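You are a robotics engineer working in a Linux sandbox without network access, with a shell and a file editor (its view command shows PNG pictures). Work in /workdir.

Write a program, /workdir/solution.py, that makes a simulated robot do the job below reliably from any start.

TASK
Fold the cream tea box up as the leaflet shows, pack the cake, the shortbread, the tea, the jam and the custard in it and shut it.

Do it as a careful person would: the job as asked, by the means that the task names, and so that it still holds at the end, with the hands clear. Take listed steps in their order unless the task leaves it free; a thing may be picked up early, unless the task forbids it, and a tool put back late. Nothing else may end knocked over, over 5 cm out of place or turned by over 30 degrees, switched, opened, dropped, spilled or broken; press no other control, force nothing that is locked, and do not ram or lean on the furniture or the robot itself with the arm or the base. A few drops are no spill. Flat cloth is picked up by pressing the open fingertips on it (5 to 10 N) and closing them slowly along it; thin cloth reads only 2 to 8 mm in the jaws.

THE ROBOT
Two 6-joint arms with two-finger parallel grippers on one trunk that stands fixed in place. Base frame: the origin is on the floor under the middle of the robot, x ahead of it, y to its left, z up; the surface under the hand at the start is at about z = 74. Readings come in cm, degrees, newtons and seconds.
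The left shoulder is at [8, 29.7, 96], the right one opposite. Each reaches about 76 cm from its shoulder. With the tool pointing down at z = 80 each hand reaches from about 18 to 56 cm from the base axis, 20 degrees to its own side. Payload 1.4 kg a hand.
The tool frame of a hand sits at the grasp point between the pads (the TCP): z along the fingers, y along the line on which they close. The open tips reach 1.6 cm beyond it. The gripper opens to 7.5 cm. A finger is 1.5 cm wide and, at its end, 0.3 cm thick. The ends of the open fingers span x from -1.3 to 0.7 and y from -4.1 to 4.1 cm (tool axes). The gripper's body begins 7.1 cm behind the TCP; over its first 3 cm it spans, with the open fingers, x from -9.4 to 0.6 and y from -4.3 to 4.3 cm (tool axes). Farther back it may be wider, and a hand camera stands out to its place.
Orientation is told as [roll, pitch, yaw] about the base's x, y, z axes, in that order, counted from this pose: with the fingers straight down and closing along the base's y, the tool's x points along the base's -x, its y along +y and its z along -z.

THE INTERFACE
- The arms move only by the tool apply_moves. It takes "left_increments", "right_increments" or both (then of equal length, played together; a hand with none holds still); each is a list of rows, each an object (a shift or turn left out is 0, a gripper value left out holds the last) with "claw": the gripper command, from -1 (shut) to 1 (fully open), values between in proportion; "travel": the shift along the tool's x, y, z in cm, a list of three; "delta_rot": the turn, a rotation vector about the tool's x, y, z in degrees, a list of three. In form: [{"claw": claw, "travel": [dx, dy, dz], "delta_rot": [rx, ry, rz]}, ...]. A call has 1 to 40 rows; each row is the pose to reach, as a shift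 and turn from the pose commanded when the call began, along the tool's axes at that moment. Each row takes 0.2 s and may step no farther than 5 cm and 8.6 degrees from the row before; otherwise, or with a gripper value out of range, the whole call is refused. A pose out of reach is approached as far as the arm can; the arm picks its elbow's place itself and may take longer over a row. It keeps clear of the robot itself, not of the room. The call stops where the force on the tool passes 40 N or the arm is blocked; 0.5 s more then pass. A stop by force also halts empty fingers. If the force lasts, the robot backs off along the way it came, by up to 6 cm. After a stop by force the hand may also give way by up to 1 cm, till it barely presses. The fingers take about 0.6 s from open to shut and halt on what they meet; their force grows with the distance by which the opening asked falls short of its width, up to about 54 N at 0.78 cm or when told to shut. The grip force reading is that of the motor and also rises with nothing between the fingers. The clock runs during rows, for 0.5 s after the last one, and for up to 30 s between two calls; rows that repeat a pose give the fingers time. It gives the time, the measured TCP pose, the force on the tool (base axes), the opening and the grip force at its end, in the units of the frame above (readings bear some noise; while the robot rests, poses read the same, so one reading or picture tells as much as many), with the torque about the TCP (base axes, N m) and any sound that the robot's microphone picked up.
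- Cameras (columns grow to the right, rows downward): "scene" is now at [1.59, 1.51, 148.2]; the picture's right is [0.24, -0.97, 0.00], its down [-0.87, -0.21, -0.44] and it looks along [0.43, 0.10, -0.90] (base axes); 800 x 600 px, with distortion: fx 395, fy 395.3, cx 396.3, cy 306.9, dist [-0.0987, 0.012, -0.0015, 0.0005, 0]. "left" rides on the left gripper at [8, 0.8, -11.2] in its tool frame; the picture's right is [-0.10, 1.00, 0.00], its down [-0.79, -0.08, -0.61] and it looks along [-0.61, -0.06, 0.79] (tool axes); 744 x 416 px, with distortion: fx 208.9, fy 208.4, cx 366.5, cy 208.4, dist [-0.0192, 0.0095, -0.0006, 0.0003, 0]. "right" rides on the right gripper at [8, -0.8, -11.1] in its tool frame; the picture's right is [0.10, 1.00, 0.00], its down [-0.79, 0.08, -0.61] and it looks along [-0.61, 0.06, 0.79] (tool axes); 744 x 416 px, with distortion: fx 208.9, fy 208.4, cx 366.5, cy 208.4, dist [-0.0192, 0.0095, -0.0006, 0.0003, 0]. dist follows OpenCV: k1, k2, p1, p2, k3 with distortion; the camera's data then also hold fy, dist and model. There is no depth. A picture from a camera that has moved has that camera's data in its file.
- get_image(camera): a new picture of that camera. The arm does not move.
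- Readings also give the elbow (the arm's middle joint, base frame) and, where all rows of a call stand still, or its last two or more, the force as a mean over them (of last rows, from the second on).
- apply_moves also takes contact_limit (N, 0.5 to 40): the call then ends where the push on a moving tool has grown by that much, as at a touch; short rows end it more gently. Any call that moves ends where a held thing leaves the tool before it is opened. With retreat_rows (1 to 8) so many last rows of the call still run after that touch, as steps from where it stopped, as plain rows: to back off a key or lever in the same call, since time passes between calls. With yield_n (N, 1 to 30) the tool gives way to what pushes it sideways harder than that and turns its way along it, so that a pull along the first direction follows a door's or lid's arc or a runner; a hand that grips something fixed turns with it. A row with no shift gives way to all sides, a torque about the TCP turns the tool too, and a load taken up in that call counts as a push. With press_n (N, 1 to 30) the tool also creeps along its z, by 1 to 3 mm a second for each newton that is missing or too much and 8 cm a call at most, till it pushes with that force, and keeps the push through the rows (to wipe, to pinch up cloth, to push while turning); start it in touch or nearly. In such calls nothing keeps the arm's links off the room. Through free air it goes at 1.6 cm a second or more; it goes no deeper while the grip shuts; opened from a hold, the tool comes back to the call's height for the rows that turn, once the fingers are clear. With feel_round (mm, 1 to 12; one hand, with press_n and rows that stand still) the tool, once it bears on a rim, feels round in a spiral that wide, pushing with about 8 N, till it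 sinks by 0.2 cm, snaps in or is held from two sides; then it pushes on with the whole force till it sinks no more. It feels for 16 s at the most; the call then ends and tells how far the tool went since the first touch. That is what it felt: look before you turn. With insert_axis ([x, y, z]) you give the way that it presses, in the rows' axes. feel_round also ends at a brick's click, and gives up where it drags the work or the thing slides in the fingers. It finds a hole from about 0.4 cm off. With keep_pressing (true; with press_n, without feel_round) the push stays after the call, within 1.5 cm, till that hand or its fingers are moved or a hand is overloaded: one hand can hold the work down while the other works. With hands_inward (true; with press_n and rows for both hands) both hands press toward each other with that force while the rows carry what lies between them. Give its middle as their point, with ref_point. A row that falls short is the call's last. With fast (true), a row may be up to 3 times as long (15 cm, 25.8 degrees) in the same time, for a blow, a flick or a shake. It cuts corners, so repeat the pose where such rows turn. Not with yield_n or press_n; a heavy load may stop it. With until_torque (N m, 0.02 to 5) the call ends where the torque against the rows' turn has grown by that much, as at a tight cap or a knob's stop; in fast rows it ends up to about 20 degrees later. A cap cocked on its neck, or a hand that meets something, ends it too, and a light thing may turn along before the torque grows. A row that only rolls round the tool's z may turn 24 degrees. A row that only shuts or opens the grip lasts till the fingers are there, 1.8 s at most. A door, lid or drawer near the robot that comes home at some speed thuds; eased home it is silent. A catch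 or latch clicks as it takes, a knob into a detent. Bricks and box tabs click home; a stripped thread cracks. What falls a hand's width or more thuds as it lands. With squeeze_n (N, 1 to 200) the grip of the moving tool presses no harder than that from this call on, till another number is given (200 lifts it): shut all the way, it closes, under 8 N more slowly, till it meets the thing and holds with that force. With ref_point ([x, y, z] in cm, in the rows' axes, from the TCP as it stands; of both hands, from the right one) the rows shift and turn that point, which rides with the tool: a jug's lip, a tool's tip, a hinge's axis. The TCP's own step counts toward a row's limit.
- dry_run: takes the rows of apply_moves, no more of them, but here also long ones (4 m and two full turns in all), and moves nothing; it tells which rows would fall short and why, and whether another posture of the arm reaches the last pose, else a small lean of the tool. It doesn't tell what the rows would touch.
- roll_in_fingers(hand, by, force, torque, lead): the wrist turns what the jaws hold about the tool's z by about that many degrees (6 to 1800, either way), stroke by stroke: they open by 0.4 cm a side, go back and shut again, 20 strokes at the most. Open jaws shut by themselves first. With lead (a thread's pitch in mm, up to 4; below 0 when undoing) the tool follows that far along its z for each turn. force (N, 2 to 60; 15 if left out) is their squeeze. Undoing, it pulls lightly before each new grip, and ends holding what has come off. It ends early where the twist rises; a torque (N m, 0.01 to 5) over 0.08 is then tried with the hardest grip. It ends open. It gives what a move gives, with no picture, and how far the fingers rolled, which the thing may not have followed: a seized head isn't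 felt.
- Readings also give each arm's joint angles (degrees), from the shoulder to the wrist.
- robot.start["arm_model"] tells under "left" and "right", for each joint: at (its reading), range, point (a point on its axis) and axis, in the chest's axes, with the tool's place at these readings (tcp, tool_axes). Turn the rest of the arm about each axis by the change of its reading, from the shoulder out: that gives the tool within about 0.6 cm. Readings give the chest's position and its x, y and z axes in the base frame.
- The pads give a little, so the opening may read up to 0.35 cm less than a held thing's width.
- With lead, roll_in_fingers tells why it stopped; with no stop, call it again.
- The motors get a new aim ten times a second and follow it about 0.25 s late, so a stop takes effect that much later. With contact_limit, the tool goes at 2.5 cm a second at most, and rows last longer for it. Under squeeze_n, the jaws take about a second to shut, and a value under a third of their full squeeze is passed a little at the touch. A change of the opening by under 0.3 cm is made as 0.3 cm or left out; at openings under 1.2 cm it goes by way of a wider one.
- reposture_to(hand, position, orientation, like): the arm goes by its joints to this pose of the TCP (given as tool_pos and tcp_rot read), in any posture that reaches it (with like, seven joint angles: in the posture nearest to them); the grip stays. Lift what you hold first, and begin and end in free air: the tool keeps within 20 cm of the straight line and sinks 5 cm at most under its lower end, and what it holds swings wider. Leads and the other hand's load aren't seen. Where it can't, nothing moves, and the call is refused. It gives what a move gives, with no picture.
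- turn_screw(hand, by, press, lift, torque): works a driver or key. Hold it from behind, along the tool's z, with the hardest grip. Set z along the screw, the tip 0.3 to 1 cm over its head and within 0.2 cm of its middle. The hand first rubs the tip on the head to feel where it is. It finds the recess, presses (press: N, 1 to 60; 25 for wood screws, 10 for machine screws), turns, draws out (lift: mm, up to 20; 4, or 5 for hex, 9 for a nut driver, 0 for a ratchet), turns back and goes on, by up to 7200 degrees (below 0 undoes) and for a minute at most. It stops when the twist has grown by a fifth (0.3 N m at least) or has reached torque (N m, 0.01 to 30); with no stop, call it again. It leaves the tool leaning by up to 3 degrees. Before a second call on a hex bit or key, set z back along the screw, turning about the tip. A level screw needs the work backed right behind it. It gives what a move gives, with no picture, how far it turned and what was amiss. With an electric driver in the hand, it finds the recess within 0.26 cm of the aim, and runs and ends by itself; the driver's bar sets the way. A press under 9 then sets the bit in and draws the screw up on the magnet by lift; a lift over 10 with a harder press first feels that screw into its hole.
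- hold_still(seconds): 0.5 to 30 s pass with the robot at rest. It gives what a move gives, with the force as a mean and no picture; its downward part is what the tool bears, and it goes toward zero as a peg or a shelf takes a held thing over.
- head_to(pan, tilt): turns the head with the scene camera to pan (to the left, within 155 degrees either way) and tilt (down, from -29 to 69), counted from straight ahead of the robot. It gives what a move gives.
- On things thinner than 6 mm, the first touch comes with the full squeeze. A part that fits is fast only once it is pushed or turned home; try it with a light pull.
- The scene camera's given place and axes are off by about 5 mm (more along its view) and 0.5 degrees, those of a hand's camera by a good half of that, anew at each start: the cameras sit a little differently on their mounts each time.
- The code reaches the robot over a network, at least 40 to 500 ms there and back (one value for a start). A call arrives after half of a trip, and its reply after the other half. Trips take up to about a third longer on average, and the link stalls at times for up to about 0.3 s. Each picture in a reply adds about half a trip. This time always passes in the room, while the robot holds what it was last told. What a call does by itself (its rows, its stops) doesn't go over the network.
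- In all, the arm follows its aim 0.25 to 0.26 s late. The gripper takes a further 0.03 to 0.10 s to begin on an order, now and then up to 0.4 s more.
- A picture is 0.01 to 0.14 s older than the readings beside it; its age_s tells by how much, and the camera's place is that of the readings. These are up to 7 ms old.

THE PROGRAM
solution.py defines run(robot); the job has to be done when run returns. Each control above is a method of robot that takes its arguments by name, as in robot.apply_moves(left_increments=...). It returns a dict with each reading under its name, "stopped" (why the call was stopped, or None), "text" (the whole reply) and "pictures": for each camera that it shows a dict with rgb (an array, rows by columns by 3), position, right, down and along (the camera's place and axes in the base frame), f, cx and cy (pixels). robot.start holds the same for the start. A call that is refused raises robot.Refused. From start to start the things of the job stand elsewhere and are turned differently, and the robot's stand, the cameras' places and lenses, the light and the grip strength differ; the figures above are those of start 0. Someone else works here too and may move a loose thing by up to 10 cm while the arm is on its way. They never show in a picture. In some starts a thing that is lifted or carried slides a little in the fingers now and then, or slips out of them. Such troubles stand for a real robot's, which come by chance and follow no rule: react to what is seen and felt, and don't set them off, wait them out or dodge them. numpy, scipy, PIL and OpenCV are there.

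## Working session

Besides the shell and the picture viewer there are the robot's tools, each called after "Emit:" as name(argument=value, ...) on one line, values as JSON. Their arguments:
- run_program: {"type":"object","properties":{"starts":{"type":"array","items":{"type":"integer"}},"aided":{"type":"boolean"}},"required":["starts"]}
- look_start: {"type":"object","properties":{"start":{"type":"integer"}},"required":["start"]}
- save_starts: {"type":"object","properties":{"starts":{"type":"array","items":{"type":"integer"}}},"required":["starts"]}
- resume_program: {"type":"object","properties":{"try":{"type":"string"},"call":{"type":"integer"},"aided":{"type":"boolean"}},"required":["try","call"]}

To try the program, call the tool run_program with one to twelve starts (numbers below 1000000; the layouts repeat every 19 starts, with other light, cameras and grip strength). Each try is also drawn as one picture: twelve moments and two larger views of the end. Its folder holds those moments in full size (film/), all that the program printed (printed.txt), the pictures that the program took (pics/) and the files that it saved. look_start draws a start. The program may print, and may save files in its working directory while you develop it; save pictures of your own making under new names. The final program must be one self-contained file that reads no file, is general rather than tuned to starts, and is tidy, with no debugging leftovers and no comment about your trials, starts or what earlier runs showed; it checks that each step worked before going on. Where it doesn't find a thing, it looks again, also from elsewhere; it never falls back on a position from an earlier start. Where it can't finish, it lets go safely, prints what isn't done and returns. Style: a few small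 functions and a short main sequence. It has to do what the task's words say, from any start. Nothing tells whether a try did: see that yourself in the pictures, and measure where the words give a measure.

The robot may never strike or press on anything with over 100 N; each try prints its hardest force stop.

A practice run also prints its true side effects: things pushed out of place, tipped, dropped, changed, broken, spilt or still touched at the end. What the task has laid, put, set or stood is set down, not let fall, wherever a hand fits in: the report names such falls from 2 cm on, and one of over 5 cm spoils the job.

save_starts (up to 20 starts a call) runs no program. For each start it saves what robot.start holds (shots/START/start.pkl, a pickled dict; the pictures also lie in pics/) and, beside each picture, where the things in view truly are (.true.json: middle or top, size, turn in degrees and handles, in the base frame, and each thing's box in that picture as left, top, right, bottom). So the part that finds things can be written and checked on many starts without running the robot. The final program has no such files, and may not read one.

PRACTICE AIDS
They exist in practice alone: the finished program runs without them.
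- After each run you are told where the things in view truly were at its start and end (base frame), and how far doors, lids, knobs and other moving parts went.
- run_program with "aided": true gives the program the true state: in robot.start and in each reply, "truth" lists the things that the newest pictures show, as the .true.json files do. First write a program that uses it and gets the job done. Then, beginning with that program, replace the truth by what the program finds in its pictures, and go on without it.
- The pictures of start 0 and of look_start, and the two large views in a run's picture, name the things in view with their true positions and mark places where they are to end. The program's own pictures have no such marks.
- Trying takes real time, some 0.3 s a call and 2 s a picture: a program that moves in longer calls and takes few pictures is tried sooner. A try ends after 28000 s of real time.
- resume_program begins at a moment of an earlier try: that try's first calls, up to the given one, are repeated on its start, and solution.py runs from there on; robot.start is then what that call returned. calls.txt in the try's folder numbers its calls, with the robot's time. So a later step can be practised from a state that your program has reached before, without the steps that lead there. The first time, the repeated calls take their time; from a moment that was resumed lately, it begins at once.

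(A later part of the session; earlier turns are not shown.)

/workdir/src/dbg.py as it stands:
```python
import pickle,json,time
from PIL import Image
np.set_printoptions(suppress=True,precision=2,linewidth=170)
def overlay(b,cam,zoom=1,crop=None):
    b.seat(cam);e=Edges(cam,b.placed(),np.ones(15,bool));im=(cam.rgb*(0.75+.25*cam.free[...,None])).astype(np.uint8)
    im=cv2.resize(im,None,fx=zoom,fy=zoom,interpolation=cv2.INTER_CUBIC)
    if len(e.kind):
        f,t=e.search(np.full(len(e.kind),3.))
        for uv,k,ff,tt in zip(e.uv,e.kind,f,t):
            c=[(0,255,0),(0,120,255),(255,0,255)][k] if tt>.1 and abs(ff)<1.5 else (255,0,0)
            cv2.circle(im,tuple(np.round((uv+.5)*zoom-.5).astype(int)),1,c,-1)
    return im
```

Emit:
run_program(starts=[9,5,10,4], aided=true)

```text
start 9: the program crashed; ended at 11 s after 8 calls; force stops 0; side effects: none; picture: runs/063_start9/film.png
truly, at the start (base frame, cm): cream tea box middle [39.3, -10.7, 74.1], turned 177.0 degrees; cake middle [24.3, 31.7, 75.2], turned 40.0 degrees; cream tea box inside top [39.3, -10.8, 74.3], turned 177.0 degrees; shortbread middle [30.7, 14.3, 75.0], turned -126.0 degrees; tea middle [47.9, 35.7, 74.9], turned -82.0 degrees; jam middle [53.3, 17.2, 75.0], turned -121.0 degrees; custard middle [43.6, 19.3, 75.2], turned 138.0 degrees; cream tea box right front ear middle [27.6, 0.7, 74.1], turned to -0.0 degrees (shut 90.0, open 0.0); cream tea box right side middle [27.0, -10.0, 74.1], turned to 0.0 degrees (shut 90.0, open 0.0); cream tea box front wall middle [39.9, 0.1, 74.1], turned to -0.0 degrees (shut 90.0, open 0.0); cream tea box wall top middle [40.1, 3.1, 74.1], turned to -0.0 degrees (shut 90.0, open 0.0); cream tea box right back ear middle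 [26.4, -20.7, 74.1], turned to 0.0 degrees (shut 90.0, open 0.0); cream tea box inner wall middle [40.2, 6.1, 74.1], turned to -0.0 degrees (shut 90.0, open 0.0); cream tea box back wall middle [38.7, -21.5, 74.1], turned to -0.0 degrees (shut 90.0, open 0.0); cream tea box left front ear middle [52.2, -0.6, 74.1], turned to -0.0 degrees (shut 90.0, open 0.0); cream tea box left side middle [51.6, -11.4, 74.1], turned to 0.0 degrees (shut 90.0, open 0.0)
truly, at the end (base frame, cm): cream tea box middle [39.3, -10.7, 74.1], turned 177.0 degrees; cake middle [24.3, 31.7, 75.2], turned 40.0 degrees; cream tea box inside top [39.3, -10.8, 74.3], turned 177.0 degrees; shortbread middle [30.7, 14.3, 75.0], turned -126.0 degrees; tea middle [47.9, 35.7, 74.9], turned -82.0 degrees; jam middle [53.3, 17.2, 75.0], turned -121.0 degrees; custard middle [43.6, 19.3, 75.2], turned 138.0 degrees; cream tea box lid flap middle [37.6, -41.6, 74.1], turned to 0.0 degrees (shut 90.0, open 0.0); cream tea box right lid wing middle [26.9, -31.5, 74.1], turned to 0.0 degrees (shut 90.0, open 0.0); cream tea box lid middle [38.1, -31.8, 74.1], turned to 0.0 degrees (shut 90.0, open 0.0); cream tea box right back ear middle [26.4, -20.7, 74.1], turned to 0.0 degrees (shut 90.0, open 0.0); cream tea box left lid wing middle [49.3, -32.7, 74.1], turned to 0.0 degrees (shut 90.0, open 0.0); cream tea box back wall middle [38.7, -21.5, 74.1], turned to -0.0 degrees (shut 90.0, open 0.0)
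truly, parts that move: cream tea box right front ear turns from 90 (shut) to 0 (open) degrees: -0 at the start, -0 to -0 on the way, -0 at the end; cream tea box right side turns from 90 (shut) to 0 (open) degrees: 0 at the start, 0 to 0 on the way, 0 at the end; cream tea box front wall turns from 90 (shut) to 0 (open) degrees: -0 at the start, -0 to -0 on the way, -0 at the end; cream tea box wall top turns from 90 (shut) to 0 (open) degrees: -0 at the start, -0 to -0 on the way, -0 at the end; cream tea box right back ear turns from 90 (shut) to 0 (open) degrees: 0 at the start, 0 to 0 on the way, 0 at the end; cream tea box inner wall turns from 90 (shut) to 0 (open) degrees: -0 at the start, -0 to -0 on the way, -0 at the end; cream tea box back wall turns from 90 (shut) to 0 (open) degrees: -0 at the start, -0 to -0 on the way, -0 at the end; cream tea box left front ear turns from 90 (shut) to 0 (open) degrees: -0 at the start, -0 to -0 on the way, -0 at the end
Traceback (most recent call last):
  File "solution.py", line 1648, in run
    try: _run(robot)
         ~~~~^^^^^^^
  File "solution.py", line 1508, in run
    steps[0](rig)
    ~~~~~~~~^^^^^
  File "solution.py", line 1146, in get_ready
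    find_box(rig)
    ~~~~~~~~^^^^^
  File "solution.py", line 1636, in g
    try: return f(rig, *a, **k)
                ~^^^^^^^^^^^^^^
  File "solution.py", line 938, in find_box
    camera = rig.picture('scene')
  File "solution.py", line 1607, in picture
    pic = rig.note(rig.robot.get_image(camera=name))['pictures'][name]
          ~~~~~~~~^^^^^^^^^^^^^^^^^^^^^^^^^^^^^^^^^^
  File "solution.py", line 805, in note
    self.belief.note(reply)
    ~~~~~~~~~~~~~~~~^^^^^^^
  File "solution.py", line 361, in note
    q = np.radians(reply[side + '_joint angles'])[Chain.JOINTS]
                   ~~~~~^^^^^^^^^^^^^^^^^^^^^^^^
KeyError: 'left_joint angles'

start 5: the program crashed; ended at 10 s after 8 calls; force stops 0; side effects: none; picture: runs/063_start5/film.png
truly, at the start (base frame, cm): cream tea box middle [45.4, -21.0, 74.1], turned 132.0 degrees; cake middle [54.9, 7.4, 75.2], turned -48.0 degrees; cream tea box inside top [45.3, -21.1, 74.3], turned 132.0 degrees; shortbread middle [32.3, 4.3, 75.0], turned 96.0 degrees; tea middle [39.9, 19.5, 74.9], turned 128.0 degrees; jam middle [49.0, 19.8, 75.0], turned -77.0 degrees; custard middle [70.2, 7.3, 75.2], turned 175.0 degrees; cream tea box right side middle [37.2, -11.9, 74.1], turned to 0.0 degrees (shut 90.0, open 0.0); cream tea box right back ear middle [29.2, -19.1, 74.1], turned to 0.0 degrees (shut 90.0, open 0.0); cream tea box right front ear middle [45.1, -4.7, 74.1], turned to -0.0 degrees (shut 90.0, open 0.0); cream tea box back wall middle [37.4, -28.3, 74.1], turned to -0.0 degrees (shut 90.0, open 0.0); cream tea box right lid wing middle [21.9, -27.1, 74.1], turned to 0.0 degrees (shut 90.0, open 0.0); cream tea box front wall middle [53.4, -13.8, 74.1], turned to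 -0.0 degrees (shut 90.0, open 0.0); cream tea box lid middle [29.7, -35.2, 74.1], turned to -0.0 degrees (shut 90.0, open 0.0); cream tea box wall top middle [55.7, -11.8, 74.1], turned to -0.0 degrees (shut 90.0, open 0.0); cream tea box inner wall middle [57.8, -9.8, 74.1], turned to -0.0 degrees (shut 90.0, open 0.0)
truly, at the end (base frame, cm): cream tea box middle [45.4, -21.0, 74.1], turned 132.0 degrees; cake middle [54.9, 7.4, 75.2], turned -48.0 degrees; cream tea box inside top [45.3, -21.1, 74.3], turned 132.0 degrees; shortbread middle [32.3, 4.3, 75.0], turned 96.0 degrees; tea middle [39.9, 19.5, 74.9], turned 128.0 degrees; jam middle [49.0, 19.8, 75.0], turned -77.0 degrees; custard middle [70.2, 7.3, 75.2], turned 175.0 degrees; cream tea box lid flap middle [22.4, -41.8, 74.1], turned to -0.0 degrees (shut 90.0, open 0.0); cream tea box lid middle [29.7, -35.2, 74.1], turned to -0.0 degrees (shut 90.0, open 0.0); cream tea box left lid wing middle [37.0, -43.8, 74.1], turned to 0.0 degrees (shut 90.0, open 0.0); cream tea box right lid wing middle [21.9, -27.1, 74.1], turned to 0.0 degrees (shut 90.0, open 0.0); cream tea box back wall middle [37.4, -28.3, 74.1], turned to -0.0 degrees (shut 90.0, open 0.0); cream tea box left back ear middle [45.7, -37.4, 74.1], turned to 0.0 degrees (shut 90.0, open 0.0); cream tea box right back ear middle [29.2, -19.1, 74.1], turned to 0.0 degrees (shut 90.0, open 0.0); cream tea box left side middle [53.7, -30.2, 74.1], turned to -0.0 degrees (shut 90.0, open 0.0)
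truly, parts that move: cream tea box right side turns from 90 (shut) to 0 (open) degrees: 0 at the start, 0 to 0 on the way, 0 at the end; cream tea box right back ear turns from 90 (shut) to 0 (open) degrees: 0 at the start, 0 to 0 on the way, 0 at the end; cream tea box right front ear turns from 90 (shut) to 0 (open) degrees: -0 at the start, -0 to -0 on the way, -0 at the end; cream tea box back wall turns from 90 (shut) to 0 (open) degrees: -0 at the start, -0 to -0 on the way, -0 at the end; cream tea box right lid wing turns from 90 (shut) to 0 (open) degrees: 0 at the start, 0 to 0 on the way, 0 at the end; cream tea box front wall turns from 90 (shut) to 0 (open) degrees: -0 at the start, -0 to -0 on the way, -0 at the end; cream tea box lid turns from 90 (shut) to 0 (open) degrees: -0 at the start, -0 to -0 on the way, -0 at the end; cream tea box wall top turns from 90 (shut) to 0 (open) degrees: -0 at the start, -0 to -0 on the way, -0 at the end
Traceback (most recent call last):
  File "solution.py", line 1648, in run
    try: _run(robot)
         ~~~~^^^^^^^
  File "solution.py", line 1508, in run
    steps[0](rig)
    ~~~~~~~~^^^^^
  File "solution.py", line 1146, in get_ready
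    find_box(rig)
    ~~~~~~~~^^^^^
  File "solution.py", line 1636, in g
    try: return f(rig, *a, **k)
                ~^^^^^^^^^^^^^^
  File "solution.py", line 938, in find_box
    camera = rig.picture('scene')
  File "solution.py", line 1607, in picture
    pic = rig.note(rig.robot.get_image(camera=name))['pictures'][name]
          ~~~~~~~~^^^^^^^^^^^^^^^^^^^^^^^^^^^^^^^^^^
  File "solution.py", line 805, in note
    self.belief.note(reply)
    ~~~~~~~~~~~~~~~~^^^^^^^
  File "solution.py", line 361, in note
    q = np.radians(reply[side + '_joint angles'])[Chain.JOINTS]
                   ~~~~~^^^^^^^^^^^^^^^^^^^^^^^^
KeyError: 'left_joint angles'

start 10: the program crashed; ended at 10 s after 8 calls; force stops 0; side effects: none; picture: runs/063_start10/film.png
truly, at the start (base frame, cm): cream tea box middle [44.5, -21.6, 74.1], turned -173.0 degrees; cake middle [53.9, 15.2, 75.2], turned -110.0 degrees; cream tea box inside top [44.5, -21.8, 74.3], turned -173.0 degrees; shortbread middle [62.6, 8.1, 75.0], turned 43.0 degrees; tea middle [48.0, 6.6, 74.9], turned 102.0 degrees; jam middle [37.3, 3.1, 75.0], turned 55.0 degrees; custard middle [38.2, 12.0, 75.2], turned 160.0 degrees; cream tea box right side middle [32.3, -23.0, 74.1], turned to 0.0 degrees (shut 90.0, open 0.0); cream tea box right front ear middle [31.1, -12.4, 74.1], turned to -0.0 degrees (shut 90.0, open 0.0); cream tea box front wall middle [43.3, -10.9, 74.1], turned to -0.0 degrees (shut 90.0, open 0.0); cream tea box wall top middle [42.9, -7.9, 74.1], turned to -0.0 degrees (shut 90.0, open 0.0); cream tea box right back ear middle [33.6, -33.7, 74.1], turned to 0.0 degrees (shut 90.0, open 0.0); cream tea box inner wall middle [42.6, -5.0, 74.1], turned to -0.0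 degrees (shut 90.0, open 0.0); cream tea box back wall middle [45.8, -32.4, 74.1], turned to -0.0 degrees (shut 90.0, open 0.0); cream tea box left side middle [56.8, -20.2, 74.1], turned to 0.0 degrees (shut 90.0, open 0.0); cream tea box left front ear middle [55.5, -9.5, 74.1], turned to -0.0 degrees (shut 90.0, open 0.0)
truly, at the end (base frame, cm): cream tea box middle [44.5, -21.6, 74.1], turned -173.0 degrees; cake middle [53.9, 15.2, 75.2], turned -110.0 degrees; cream tea box inside top [44.5, -21.8, 74.3], turned -173.0 degrees; shortbread middle [62.6, 8.1, 75.0], turned 43.0 degrees; tea middle [48.0, 6.6, 74.9], turned 102.0 degrees; jam middle [37.3, 3.1, 75.0], turned 55.0 degrees; custard middle [38.2, 12.0, 75.2], turned 160.0 degrees; cream tea box right lid wing middle [35.9, -44.2, 74.1], turned to 0.0 degrees (shut 90.0, open 0.0); cream tea box right back ear middle [33.6, -33.7, 74.1], turned to 0.0 degrees (shut 90.0, open 0.0); cream tea box lid middle [47.0, -42.6, 74.1], turned to 0.0 degrees (shut 90.0, open 0.0); cream tea box lid flap middle [48.1, -52.4, 74.1], turned to 0.0 degrees (shut 90.0, open 0.0); cream tea box right side middle [32.3, -23.0, 74.1], turned to 0.0 degrees (shut 90.0, open 0.0); cream tea box back wall middle [45.8, -32.4, 74.1], turned to -0.0 degrees (shut 90.0, open 0.0); cream tea box right front ear middle [31.1, -12.4, 74.1], turned to -0.0 degrees (shut 90.0, open 0.0); cream tea box left lid wing middle [58.2, -41.6, 74.1], turned to 0.0 degrees (shut 90.0, open 0.0)
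truly, parts that move: cream tea box right side turns from 90 (shut) to 0 (open) degrees: 0 at the start, 0 to 0 on the way, 0 at the end; cream tea box right front ear turns from 90 (shut) to 0 (open) degrees: -0 at the start, -0 to -0 on the way, -0 at the end; cream tea box front wall turns from 90 (shut) to 0 (open) degrees: -0 at the start, -0 to -0 on the way, -0 at the end; cream tea box wall top turns from 90 (shut) to 0 (open) degrees: -0 at the start, -0 to -0 on the way, -0 at the end; cream tea box right back ear turns from 90 (shut) to 0 (open) degrees: 0 at the start, 0 to 0 on the way, 0 at the end; cream tea box inner wall turns from 90 (shut) to 0 (open) degrees: -0 at the start, -0 to -0 on the way, -0 at the end; cream tea box back wall turns from 90 (shut) to 0 (open) degrees: -0 at the start, -0 to -0 on the way, -0 at the end; cream tea box left side turns from 90 (shut) to 0 (open) degrees: 0 at the start, 0 to 0 on the way, 0 at the end
Traceback (most recent call last):
  File "solution.py", line 1648, in run
    try: _run(robot)
         ~~~~^^^^^^^
  File "solution.py", line 1508, in run
    steps[0](rig)
    ~~~~~~~~^^^^^
  File "solution.py", line 1146, in get_ready
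    find_box(rig)
    ~~~~~~~~^^^^^
  File "solution.py", line 1636, in g
    try: return f(rig, *a, **k)
                ~^^^^^^^^^^^^^^
  File "solution.py", line 938, in find_box
    camera = rig.picture('scene')
  File "solution.py", line 1607, in picture
    pic = rig.note(rig.robot.get_image(camera=name))['pictures'][name]
          ~~~~~~~~^^^^^^^^^^^^^^^^^^^^^^^^^^^^^^^^^^
  File "solution.py", line 805, in note
    self.belief.note(reply)
    ~~~~~~~~~~~~~~~~^^^^^^^
  File "solution.py", line 361, in note
    q = np.radians(reply[side + '_joint angles'])[Chain.JOINTS]
                   ~~~~~^^^^^^^^^^^^^^^^^^^^^^^^
KeyError: 'left_joint angles'

start 4: the program crashed; ended at 12 s after 8 calls; force stops 0; side effects: none; picture: runs/063_start4/film.png
truly, at the start (base frame, cm): cream tea box middle [32.5, -9.1, 74.1], turned 147.0 degrees; cake middle [25.2, 30.5, 75.2], turned -166.0 degrees; cream tea box inside top [32.4, -9.2, 74.3], turned 147.0 degrees; shortbread middle [46.8, 20.2, 75.0], turned 110.0 degrees; tea middle [25.9, 16.0, 74.9], turned 123.0 degrees; jam middle [38.4, 17.5, 75.0], turned 0.0 degrees; custard middle [43.0, 36.0, 75.2], turned 102.0 degrees; cream tea box right side middle [22.2, -2.3, 74.1], turned to 0.0 degrees (shut 90.0, open 0.0); cream tea box right front ear middle [28.1, 6.7, 74.1], turned to -0.0 degrees (shut 90.0, open 0.0); cream tea box right back ear middle [16.3, -11.4, 74.1], turned to 0.0 degrees (shut 90.0, open 0.0); cream tea box front wall middle [38.4, 0.0, 74.1], turned to -0.0 degrees (shut 90.0, open 0.0); cream tea box back wall middle [26.6, -18.1, 74.1], turned to -0.0 degrees (shut 90.0, open 0.0); cream tea box wall top middle [40.1, 2.5, 74.1], turned to -0.0 degrees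 (shut 90.0, open 0.0); cream tea box inner wall middle [41.7, 5.0, 74.1], turned to -0.0 degrees (shut 90.0, open 0.0); cream tea box left side middle [42.8, -15.8, 74.1], turned to 0.0 degrees (shut 90.0, open 0.0); cream tea box left front ear middle [48.7, -6.8, 74.1], turned to -0.0 degrees (shut 90.0, open 0.0)
truly, at the end (base frame, cm): cream tea box middle [32.5, -9.1, 74.1], turned 147.0 degrees; cake middle [25.2, 30.5, 75.2], turned -166.0 degrees; cream tea box inside top [32.4, -9.2, 74.3], turned 147.0 degrees; shortbread middle [46.8, 20.2, 75.0], turned 110.0 degrees; tea middle [25.9, 16.0, 74.9], turned 123.0 degrees; jam middle [38.4, 17.5, 75.0], turned 0.0 degrees; custard middle [43.0, 36.0, 75.2], turned 102.0 degrees; cream tea box lid flap middle [15.6, -35.0, 74.1], turned to 0.0 degrees (shut 90.0, open 0.0); cream tea box left lid wing middle [30.2, -33.2, 74.1], turned to 0.0 degrees (shut 90.0, open 0.0); cream tea box lid middle [21.0, -26.8, 74.1], turned to -0.0 degrees (shut 90.0, open 0.0); cream tea box left back ear middle [36.9, -24.8, 74.1], turned to 0.0 degrees (shut 90.0, open 0.0); cream tea box right lid wing middle [11.4, -20.9, 74.1], turned to 0.0 degrees (shut 90.0, open 0.0); cream tea box back wall middle [26.6, -18.1, 74.1], turned to -0.0 degrees (shut 90.0, open 0.0)
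truly, parts that move: cream tea box right side turns from 90 (shut) to 0 (open) degrees: 0 at the start, 0 to 0 on the way, 0 at the end; cream tea box right front ear turns from 90 (shut) to 0 (open) degrees: -0 at the start, -0 to -0 on the way, -0 at the end; cream tea box right back ear turns from 90 (shut) to 0 (open) degrees: 0 at the start, 0 to 0 on the way, 0 at the end; cream tea box front wall turns from 90 (shut) to 0 (open) degrees: -0 at the start, -0 to -0 on the way, -0 at the end; cream tea box back wall turns from 90 (shut) to 0 (open) degrees: -0 at the start, -0 to -0 on the way, -0 at the end; cream tea box wall top turns from 90 (shut) to 0 (open) degrees: -0 at the start, -0 to -0 on the way, -0 at the end; cream tea box inner wall turns from 90 (shut) to 0 (open) degrees: -0 at the start, -0 to -0 on the way, -0 at the end; cream tea box left side turns from 90 (shut) to 0 (open) degrees: 0 at the start, 0 to 0 on the way, 0 at the end
Traceback (most recent call last):
  File "solution.py", line 1648, in run
    try: _run(robot)
         ~~~~^^^^^^^
  File "solution.py", line 1508, in run
    steps[0](rig)
    ~~~~~~~~^^^^^
  File "solution.py", line 1146, in get_ready
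    find_box(rig)
    ~~~~~~~~^^^^^
  File "solution.py", line 1636, in g
    try: return f(rig, *a, **k)
                ~^^^^^^^^^^^^^^
  File "solution.py", line 938, in find_box
    camera = rig.picture('scene')
  File "solution.py", line 1607, in picture
    pic = rig.note(rig.robot.get_image(camera=name))['pictures'][name]
          ~~~~~~~~^^^^^^^^^^^^^^^^^^^^^^^^^^^^^^^^^^
  File "solution.py", line 805, in note
    self.belief.note(reply)
    ~~~~~~~~~~~~~~~~^^^^^^^
  File "solution.py", line 361, in note
    q = np.radians(reply[side + '_joint angles'])[Chain.JOINTS]
                   ~~~~~^^^^^^^^^^^^^^^^^^^^^^^^
KeyError: 'left_joint angles'
```

```bash
cd /workdir && wc -l src/*.py && cat build.py && cat src/dev.py
```

```text
  211 src/a_geo.py
  444 src/b_see.py
  225 src/c_move.py
  278 src/d_prep.py
   12 src/dbg.py
  136 src/dev.py
  259 src/e_fold.py
   81 src/f_pack.py
   16 src/g_main.py
 1662 total
"""build.py [key=value ...] [RUN:START:MARK ...] [EXP]: writes solution.py (and m.py); 'final' writes the clean one"""
import sys,glob,base64,zlib,pickle,os
core=''.join(open(f).read() for f in sorted(glob.glob('src/[a-z]_*.py')))
dev=open('src/dev.py').read()
open('m.py','w').write(core+dev+open('src/dbg.py').read())
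if sys.argv[1:]==['final']: open('solution.py','w').write(core)
elif len(sys.argv)>1:
    out=core+dev;saved={}
    for a in sys.argv[1:]:
        if '=' in a: k,v=a.split('=');out+=f"DEV[{k!r}] = {v}\n"
        elif ':' in a:
            r,s,i=map(int,a.split(':'));d=f'runs/{r:03d}_start{s}';data=open(f'{d}/mark_{i:02d}.pkl','rb').read();p,call,_=pickle.loads(data)
            saved[p[3]['belief'][3]['readings']['clock']]=i,base64.b64encode(zlib.compress(data));print('resume',d[5:],'call',call)
        else: out+=open(f'ex/{a}.py').read()
    open('solution.py','w').write(out+(f"SAVED={saved!r}\n" if saved else ''))


# ---- development helpers
import pickle, base64, zlib, time, sys
np.set_printoptions(suppress=True, precision=1, linewidth=250)
TRUTH, CALLS, LAST, DEV = {}, [0], {}, dict(depth=0, index=0, cheat=False, stop=999, first=0, quiet=False, t0=time.time())
def log(*a, show=False):
    text = re.sub(r'\[ ', '[', re.sub(r' +', ' ', ' '.join(map(str, a)))).replace(' ]', ']')
    if not DEV['quiet']: open('moves.log', 'a').write(text + '\n')
    if show: open('steps.log', 'a').write(text + '\n')
_print, DEV_LINE = print, sys._getframe().f_lineno - 12
def print(*a, **k):
    _print(*a, **k)
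    if 'live' in DEV: log('>>', *a, show=True)
class Spy:
    def __init__(s, robot, calls=0):
        s.r, s.start = robot, robot.start; CALLS[0] = calls; s.eat(robot.start)
    def eat(s, r):
        for t in r.get('truth', []) or []: TRUTH[t['name'].replace('cream tea box ', '')] = {**t, 'call': CALLS[0]}
    def __getattr__(s, name):
        f = getattr(s.r, name)
        if not callable(f) or name == 'Refused': return f
        def g(**kw):
            r = f(**kw); CALLS[0] += 1; s.eat(r)
            if name not in ('get_image', 'dry_run'):
                ex = [l for l in r['text'].split('\n') if l and not l.startswith(('left_', 'right_', 'chest', 'head', 'clock', 'left joints allow', 'right joints allow', 'stops so far'))]
                if ex: log('   !!', CALLS[0], where(), *[e.replace('; the commanded pose is now the measured one', '').replace(', approached as far as the arm can', '').replace(' (the readings are from after the stop)', '') for e in ex], show=True)
            return r
        return g
def where():
    f = sys._getframe()
    while f and (f.f_code.co_filename != where.__code__.co_filename or f.f_lineno >= DEV_LINE or f.f_code.co_name in ('play', 'move', 'trace', 'settle', 'reach', 'go', 'rise', 'wait', 'note', 'press', '<lambda>', 'resync')): f = f.f_back
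    return f'{f.f_code.co_name}+{f.f_lineno - f.f_code.co_firstlineno}' if f else '?'
TN = {'front': 'front wall', 'top': 'wall top', 'inner': 'inner wall', 'back': 'back wall', 'flap': 'lid flap', 'left wing': 'left lid wing', 'right wing': 'right lid wing'}
def tget(name): return TRUTH.get(TN.get(name, name)) or TRUTH.get(name)
def tang(name): return None if tget(name) is None else tget(name)['now']
def tpose():
    b = TRUTH['cream tea box']; return np.array([*b['centre'][:2], np.radians(b['yaw'] % 360 - 180)])
ab = lambda k: ''.join(w[0] for w in k.split()).upper() if ' ' in k else k
def changes():
    if 'cream tea box' not in TRUTH: return []
    box = TRUTH['cream tea box']; out = []
    if np.abs((tpose() - LAST.get('pose', 0)) * [1, 1, 10]).max() > .15: out += [str(tpose() * [1, 1, 57.3])]; LAST['pose'] = tpose()
    if box['tilt'] or box['centre'][2] > 74.35: out += [f"TILT {box['tilt']} z {box['centre'][2]}"]
    for n in BLANK.NAMES[1:]:
        if tang(n) is not None and abs(tang(n) - LAST.get(n, 0)) > 1.5: out += [f'{ab(n)}:{tang(n):.0f}']; LAST[n] = tang(n)
    for t in TREATS:
        if t.name in TRUTH:
            c = np.array(TRUTH[t.name]['centre'])
            if np.abs(c - LAST.get(t.name, 0)).max() > .3: out += [t.name[:3], c, f"tilt{TRUTH[t.name]['tilt']}" if TRUTH[t.name]['tilt'] else '']; LAST[t.name] = c
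    return out
def compare(rig, names=()):
    b = rig.belief
    if 'cream tea box' not in TRUTH: return [b.x[:3] * [1, 1, 57.3]] + [f'{ab(n)}:{b.angle(n):.0f}' for n in names]
    stale = lambda n: '?' if tget(n)['call'] < CALLS[0] - 1 else ''
    return [tpose() * [1, 1, 57.3], 'err', (b.x[:3] - tpose()) * [1, 1, 57.3]] + [f'{ab(n)}:{tang(n):.0f}{stale(n)}/{b.angle(n):.0f}' for n in BLANK.NAMES[1:] if tang(n) is not None and (n in names or abs(tang(n) - b.angle(n)) > 7)]
def tips(rig, hand, tag=''):
    o, B = rig.belief.box(); w = float(hand.reading('opening')); a = hand.aimed()
    log(CALLS[0], tag, hand.side[0], 'aim', (a.point - o) @ B, 'tips', *[(hand.where([0, k * w / 2, 1.6]) - o) @ B for k in ((1, -1) if w > .5 else (0,))], 'F', (hand.reading('wrist_force') @ B).round(), 'w', w, hand.reading('gripper_force'), '|', *changes())
def frozen(rig):
    rig.belief.readings = {k: v for k, v in rig.belief.readings.items() if k not in ('pictures', 'text', 'truth')}
    robot, rig.robot = rig.robot, None
    def plain(o):
        if isinstance(o, (Rig, Hand, Belief, Chain)): return ('obj', type(o).__name__, id(o), {k: plain(v) for k, v in o.__dict__.items()})
        if isinstance(o, Treat): return ('treat', o.name)
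        if isinstance(o, dict): return {plain(k): plain(v) for k, v in o.items()}
        if isinstance(o, tuple) and hasattr(o, '_fields'): return ('nt', type(o).__name__, [plain(v) for v in o])
        if isinstance(o, tuple): return tuple(map(plain, o))
        return o
    d = pickle.dumps((plain(rig), CALLS[0], TRUTH)); rig.robot = robot; return d
def thaw(data):
    seen = {}
    def rich(o):
        tag = o[0] if isinstance(o, tuple) and o and isinstance(o[0], str) else ''
        if tag == 'obj':
            if o[2] not in seen:
                seen[o[2]] = x = object.__new__(globals()[o[1]]); x.__dict__.update({k: rich(v) for k, v in o[3].items()})
            return seen[o[2]]
        if tag == 'treat': return next(t for t in TREATS if t.name == o[1])
        if tag == 'nt': return globals()[o[1]](*[rich(v) for v in o[2]])
        if isinstance(o, dict): return {rich(k): rich(v) for k, v in o.items()}
        if isinstance(o, tuple): return tuple(map(rich, o))
        return o
    p, calls, truth = pickle.loads(data); return rich(p), calls, truth
def begin(robot):
    DEV.update(live=1, depth=0, index=0, first=0)
    if 'SAVED' not in globals() or robot.start['clock'] < .1: return _Rig(Spy(robot))
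    DEV['first'], data = SAVED[min(SAVED, key=lambda c: abs(c - robot.start['clock']))]
    rig, calls, truth = thaw(zlib.decompress(base64.b64decode(data))); TRUTH.update(truth); rig.robot = Spy(robot, calls)
    return rig
_Rig, _picture, _move, _look, _run = Rig, Rig.picture, Rig.move, look, run
def picture(rig, name):
    pic = rig.note(rig.robot.get_image(camera=name))['pictures'][name]
    open(f'shot_{CALLS[0]:04d}_{name}.pkl', 'wb').write(pickle.dumps((name, {**pic, 'rgb': cv2.imencode('.png', pic['rgb'])[1]}, frozen(rig))))
    return rig.belief.view(name, pic)
def move(rig, hand, *a, **k):
    try: _move(rig, hand, *a, **k)
    finally: tips(rig, hand, where())
Rig.picture, Rig.move = picture, move
def load_shot(f):
    name, pic, fr = pickle.load(open(f, 'rb')); pic['rgb'] = cv2.imdecode(pic['rgb'], 1); rig, calls, truth = thaw(fr)
    TRUTH.clear(); TRUTH.update(truth); CALLS[0] = calls; return rig, name, pic
def look(rig, hand, names=(), guesses=()):
    before = frozen(rig); first = CALLS[0]; r = _look(rig, hand, names, guesses); b = rig.belief
    pickle.dump((first, CALLS[0], hand.side, names, list(guesses), before), open(f'look_{CALLS[0]:04d}.pkl', 'wb'))
    log('  look', CALLS[0], *[f'{v:.2g}' for v in np.atleast_1d(r)], *compare(rig, names), show=True)
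    if DEV['cheat']:
        for n in BLANK.NAMES[1:]:
            if tang(n) is not None and tget(n)['call'] >= CALLS[0] - 1 and abs(tang(n) - b.angle(n)) > 5: b.expect(n, tang(n), 2)
    return r
class Enough(Exception): pass
def stage(f):
    def g(rig, *a, **k):
        if DEV['depth'] == 0:
            DEV['index'] += 1; i = DEV['index']
            if i < DEV['first']: return 1
            open(f'mark_{i:02d}.pkl', 'wb').write(frozen(rig))
            if i >= DEV['stop']: raise Enough
        if DEV['depth'] == 0 and f.__name__ not in ('park', 'calibrate', 'feel', 'look') or f.__name__ == 'persist':
            log(f"#{DEV['index']}", a[0] if a and isinstance(a[0], str) else f.__name__, f"c{CALLS[0]} t{rig.belief.readings['clock']:.0f}", show=True)
        DEV['depth'] += 1
        try: return f(rig, *a, **k)
        finally: DEV['depth'] -= 1
    return g
for _n in ('find_box', 'calibrate', 'park', 'clear_the_way', 'slide_box', 'feel', 'look', 'persist'): globals()[_n] = stage(globals()[_n])
def run(robot):
    global Rig
    rig = begin(robot)
    class Given(_Rig):
        def __new__(cls, robot):
            global Rig
            Rig = _Rig; return rig
    Rig = Given
    try: _run(robot)
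    except Enough: pass
    log('end', CALLS[0], f"t{rig.belief.readings['clock']:.0f} real {time.time() - DEV['t0']:.0f} cpu {time.process_time():.0f}", *compare(rig), show=True)
```

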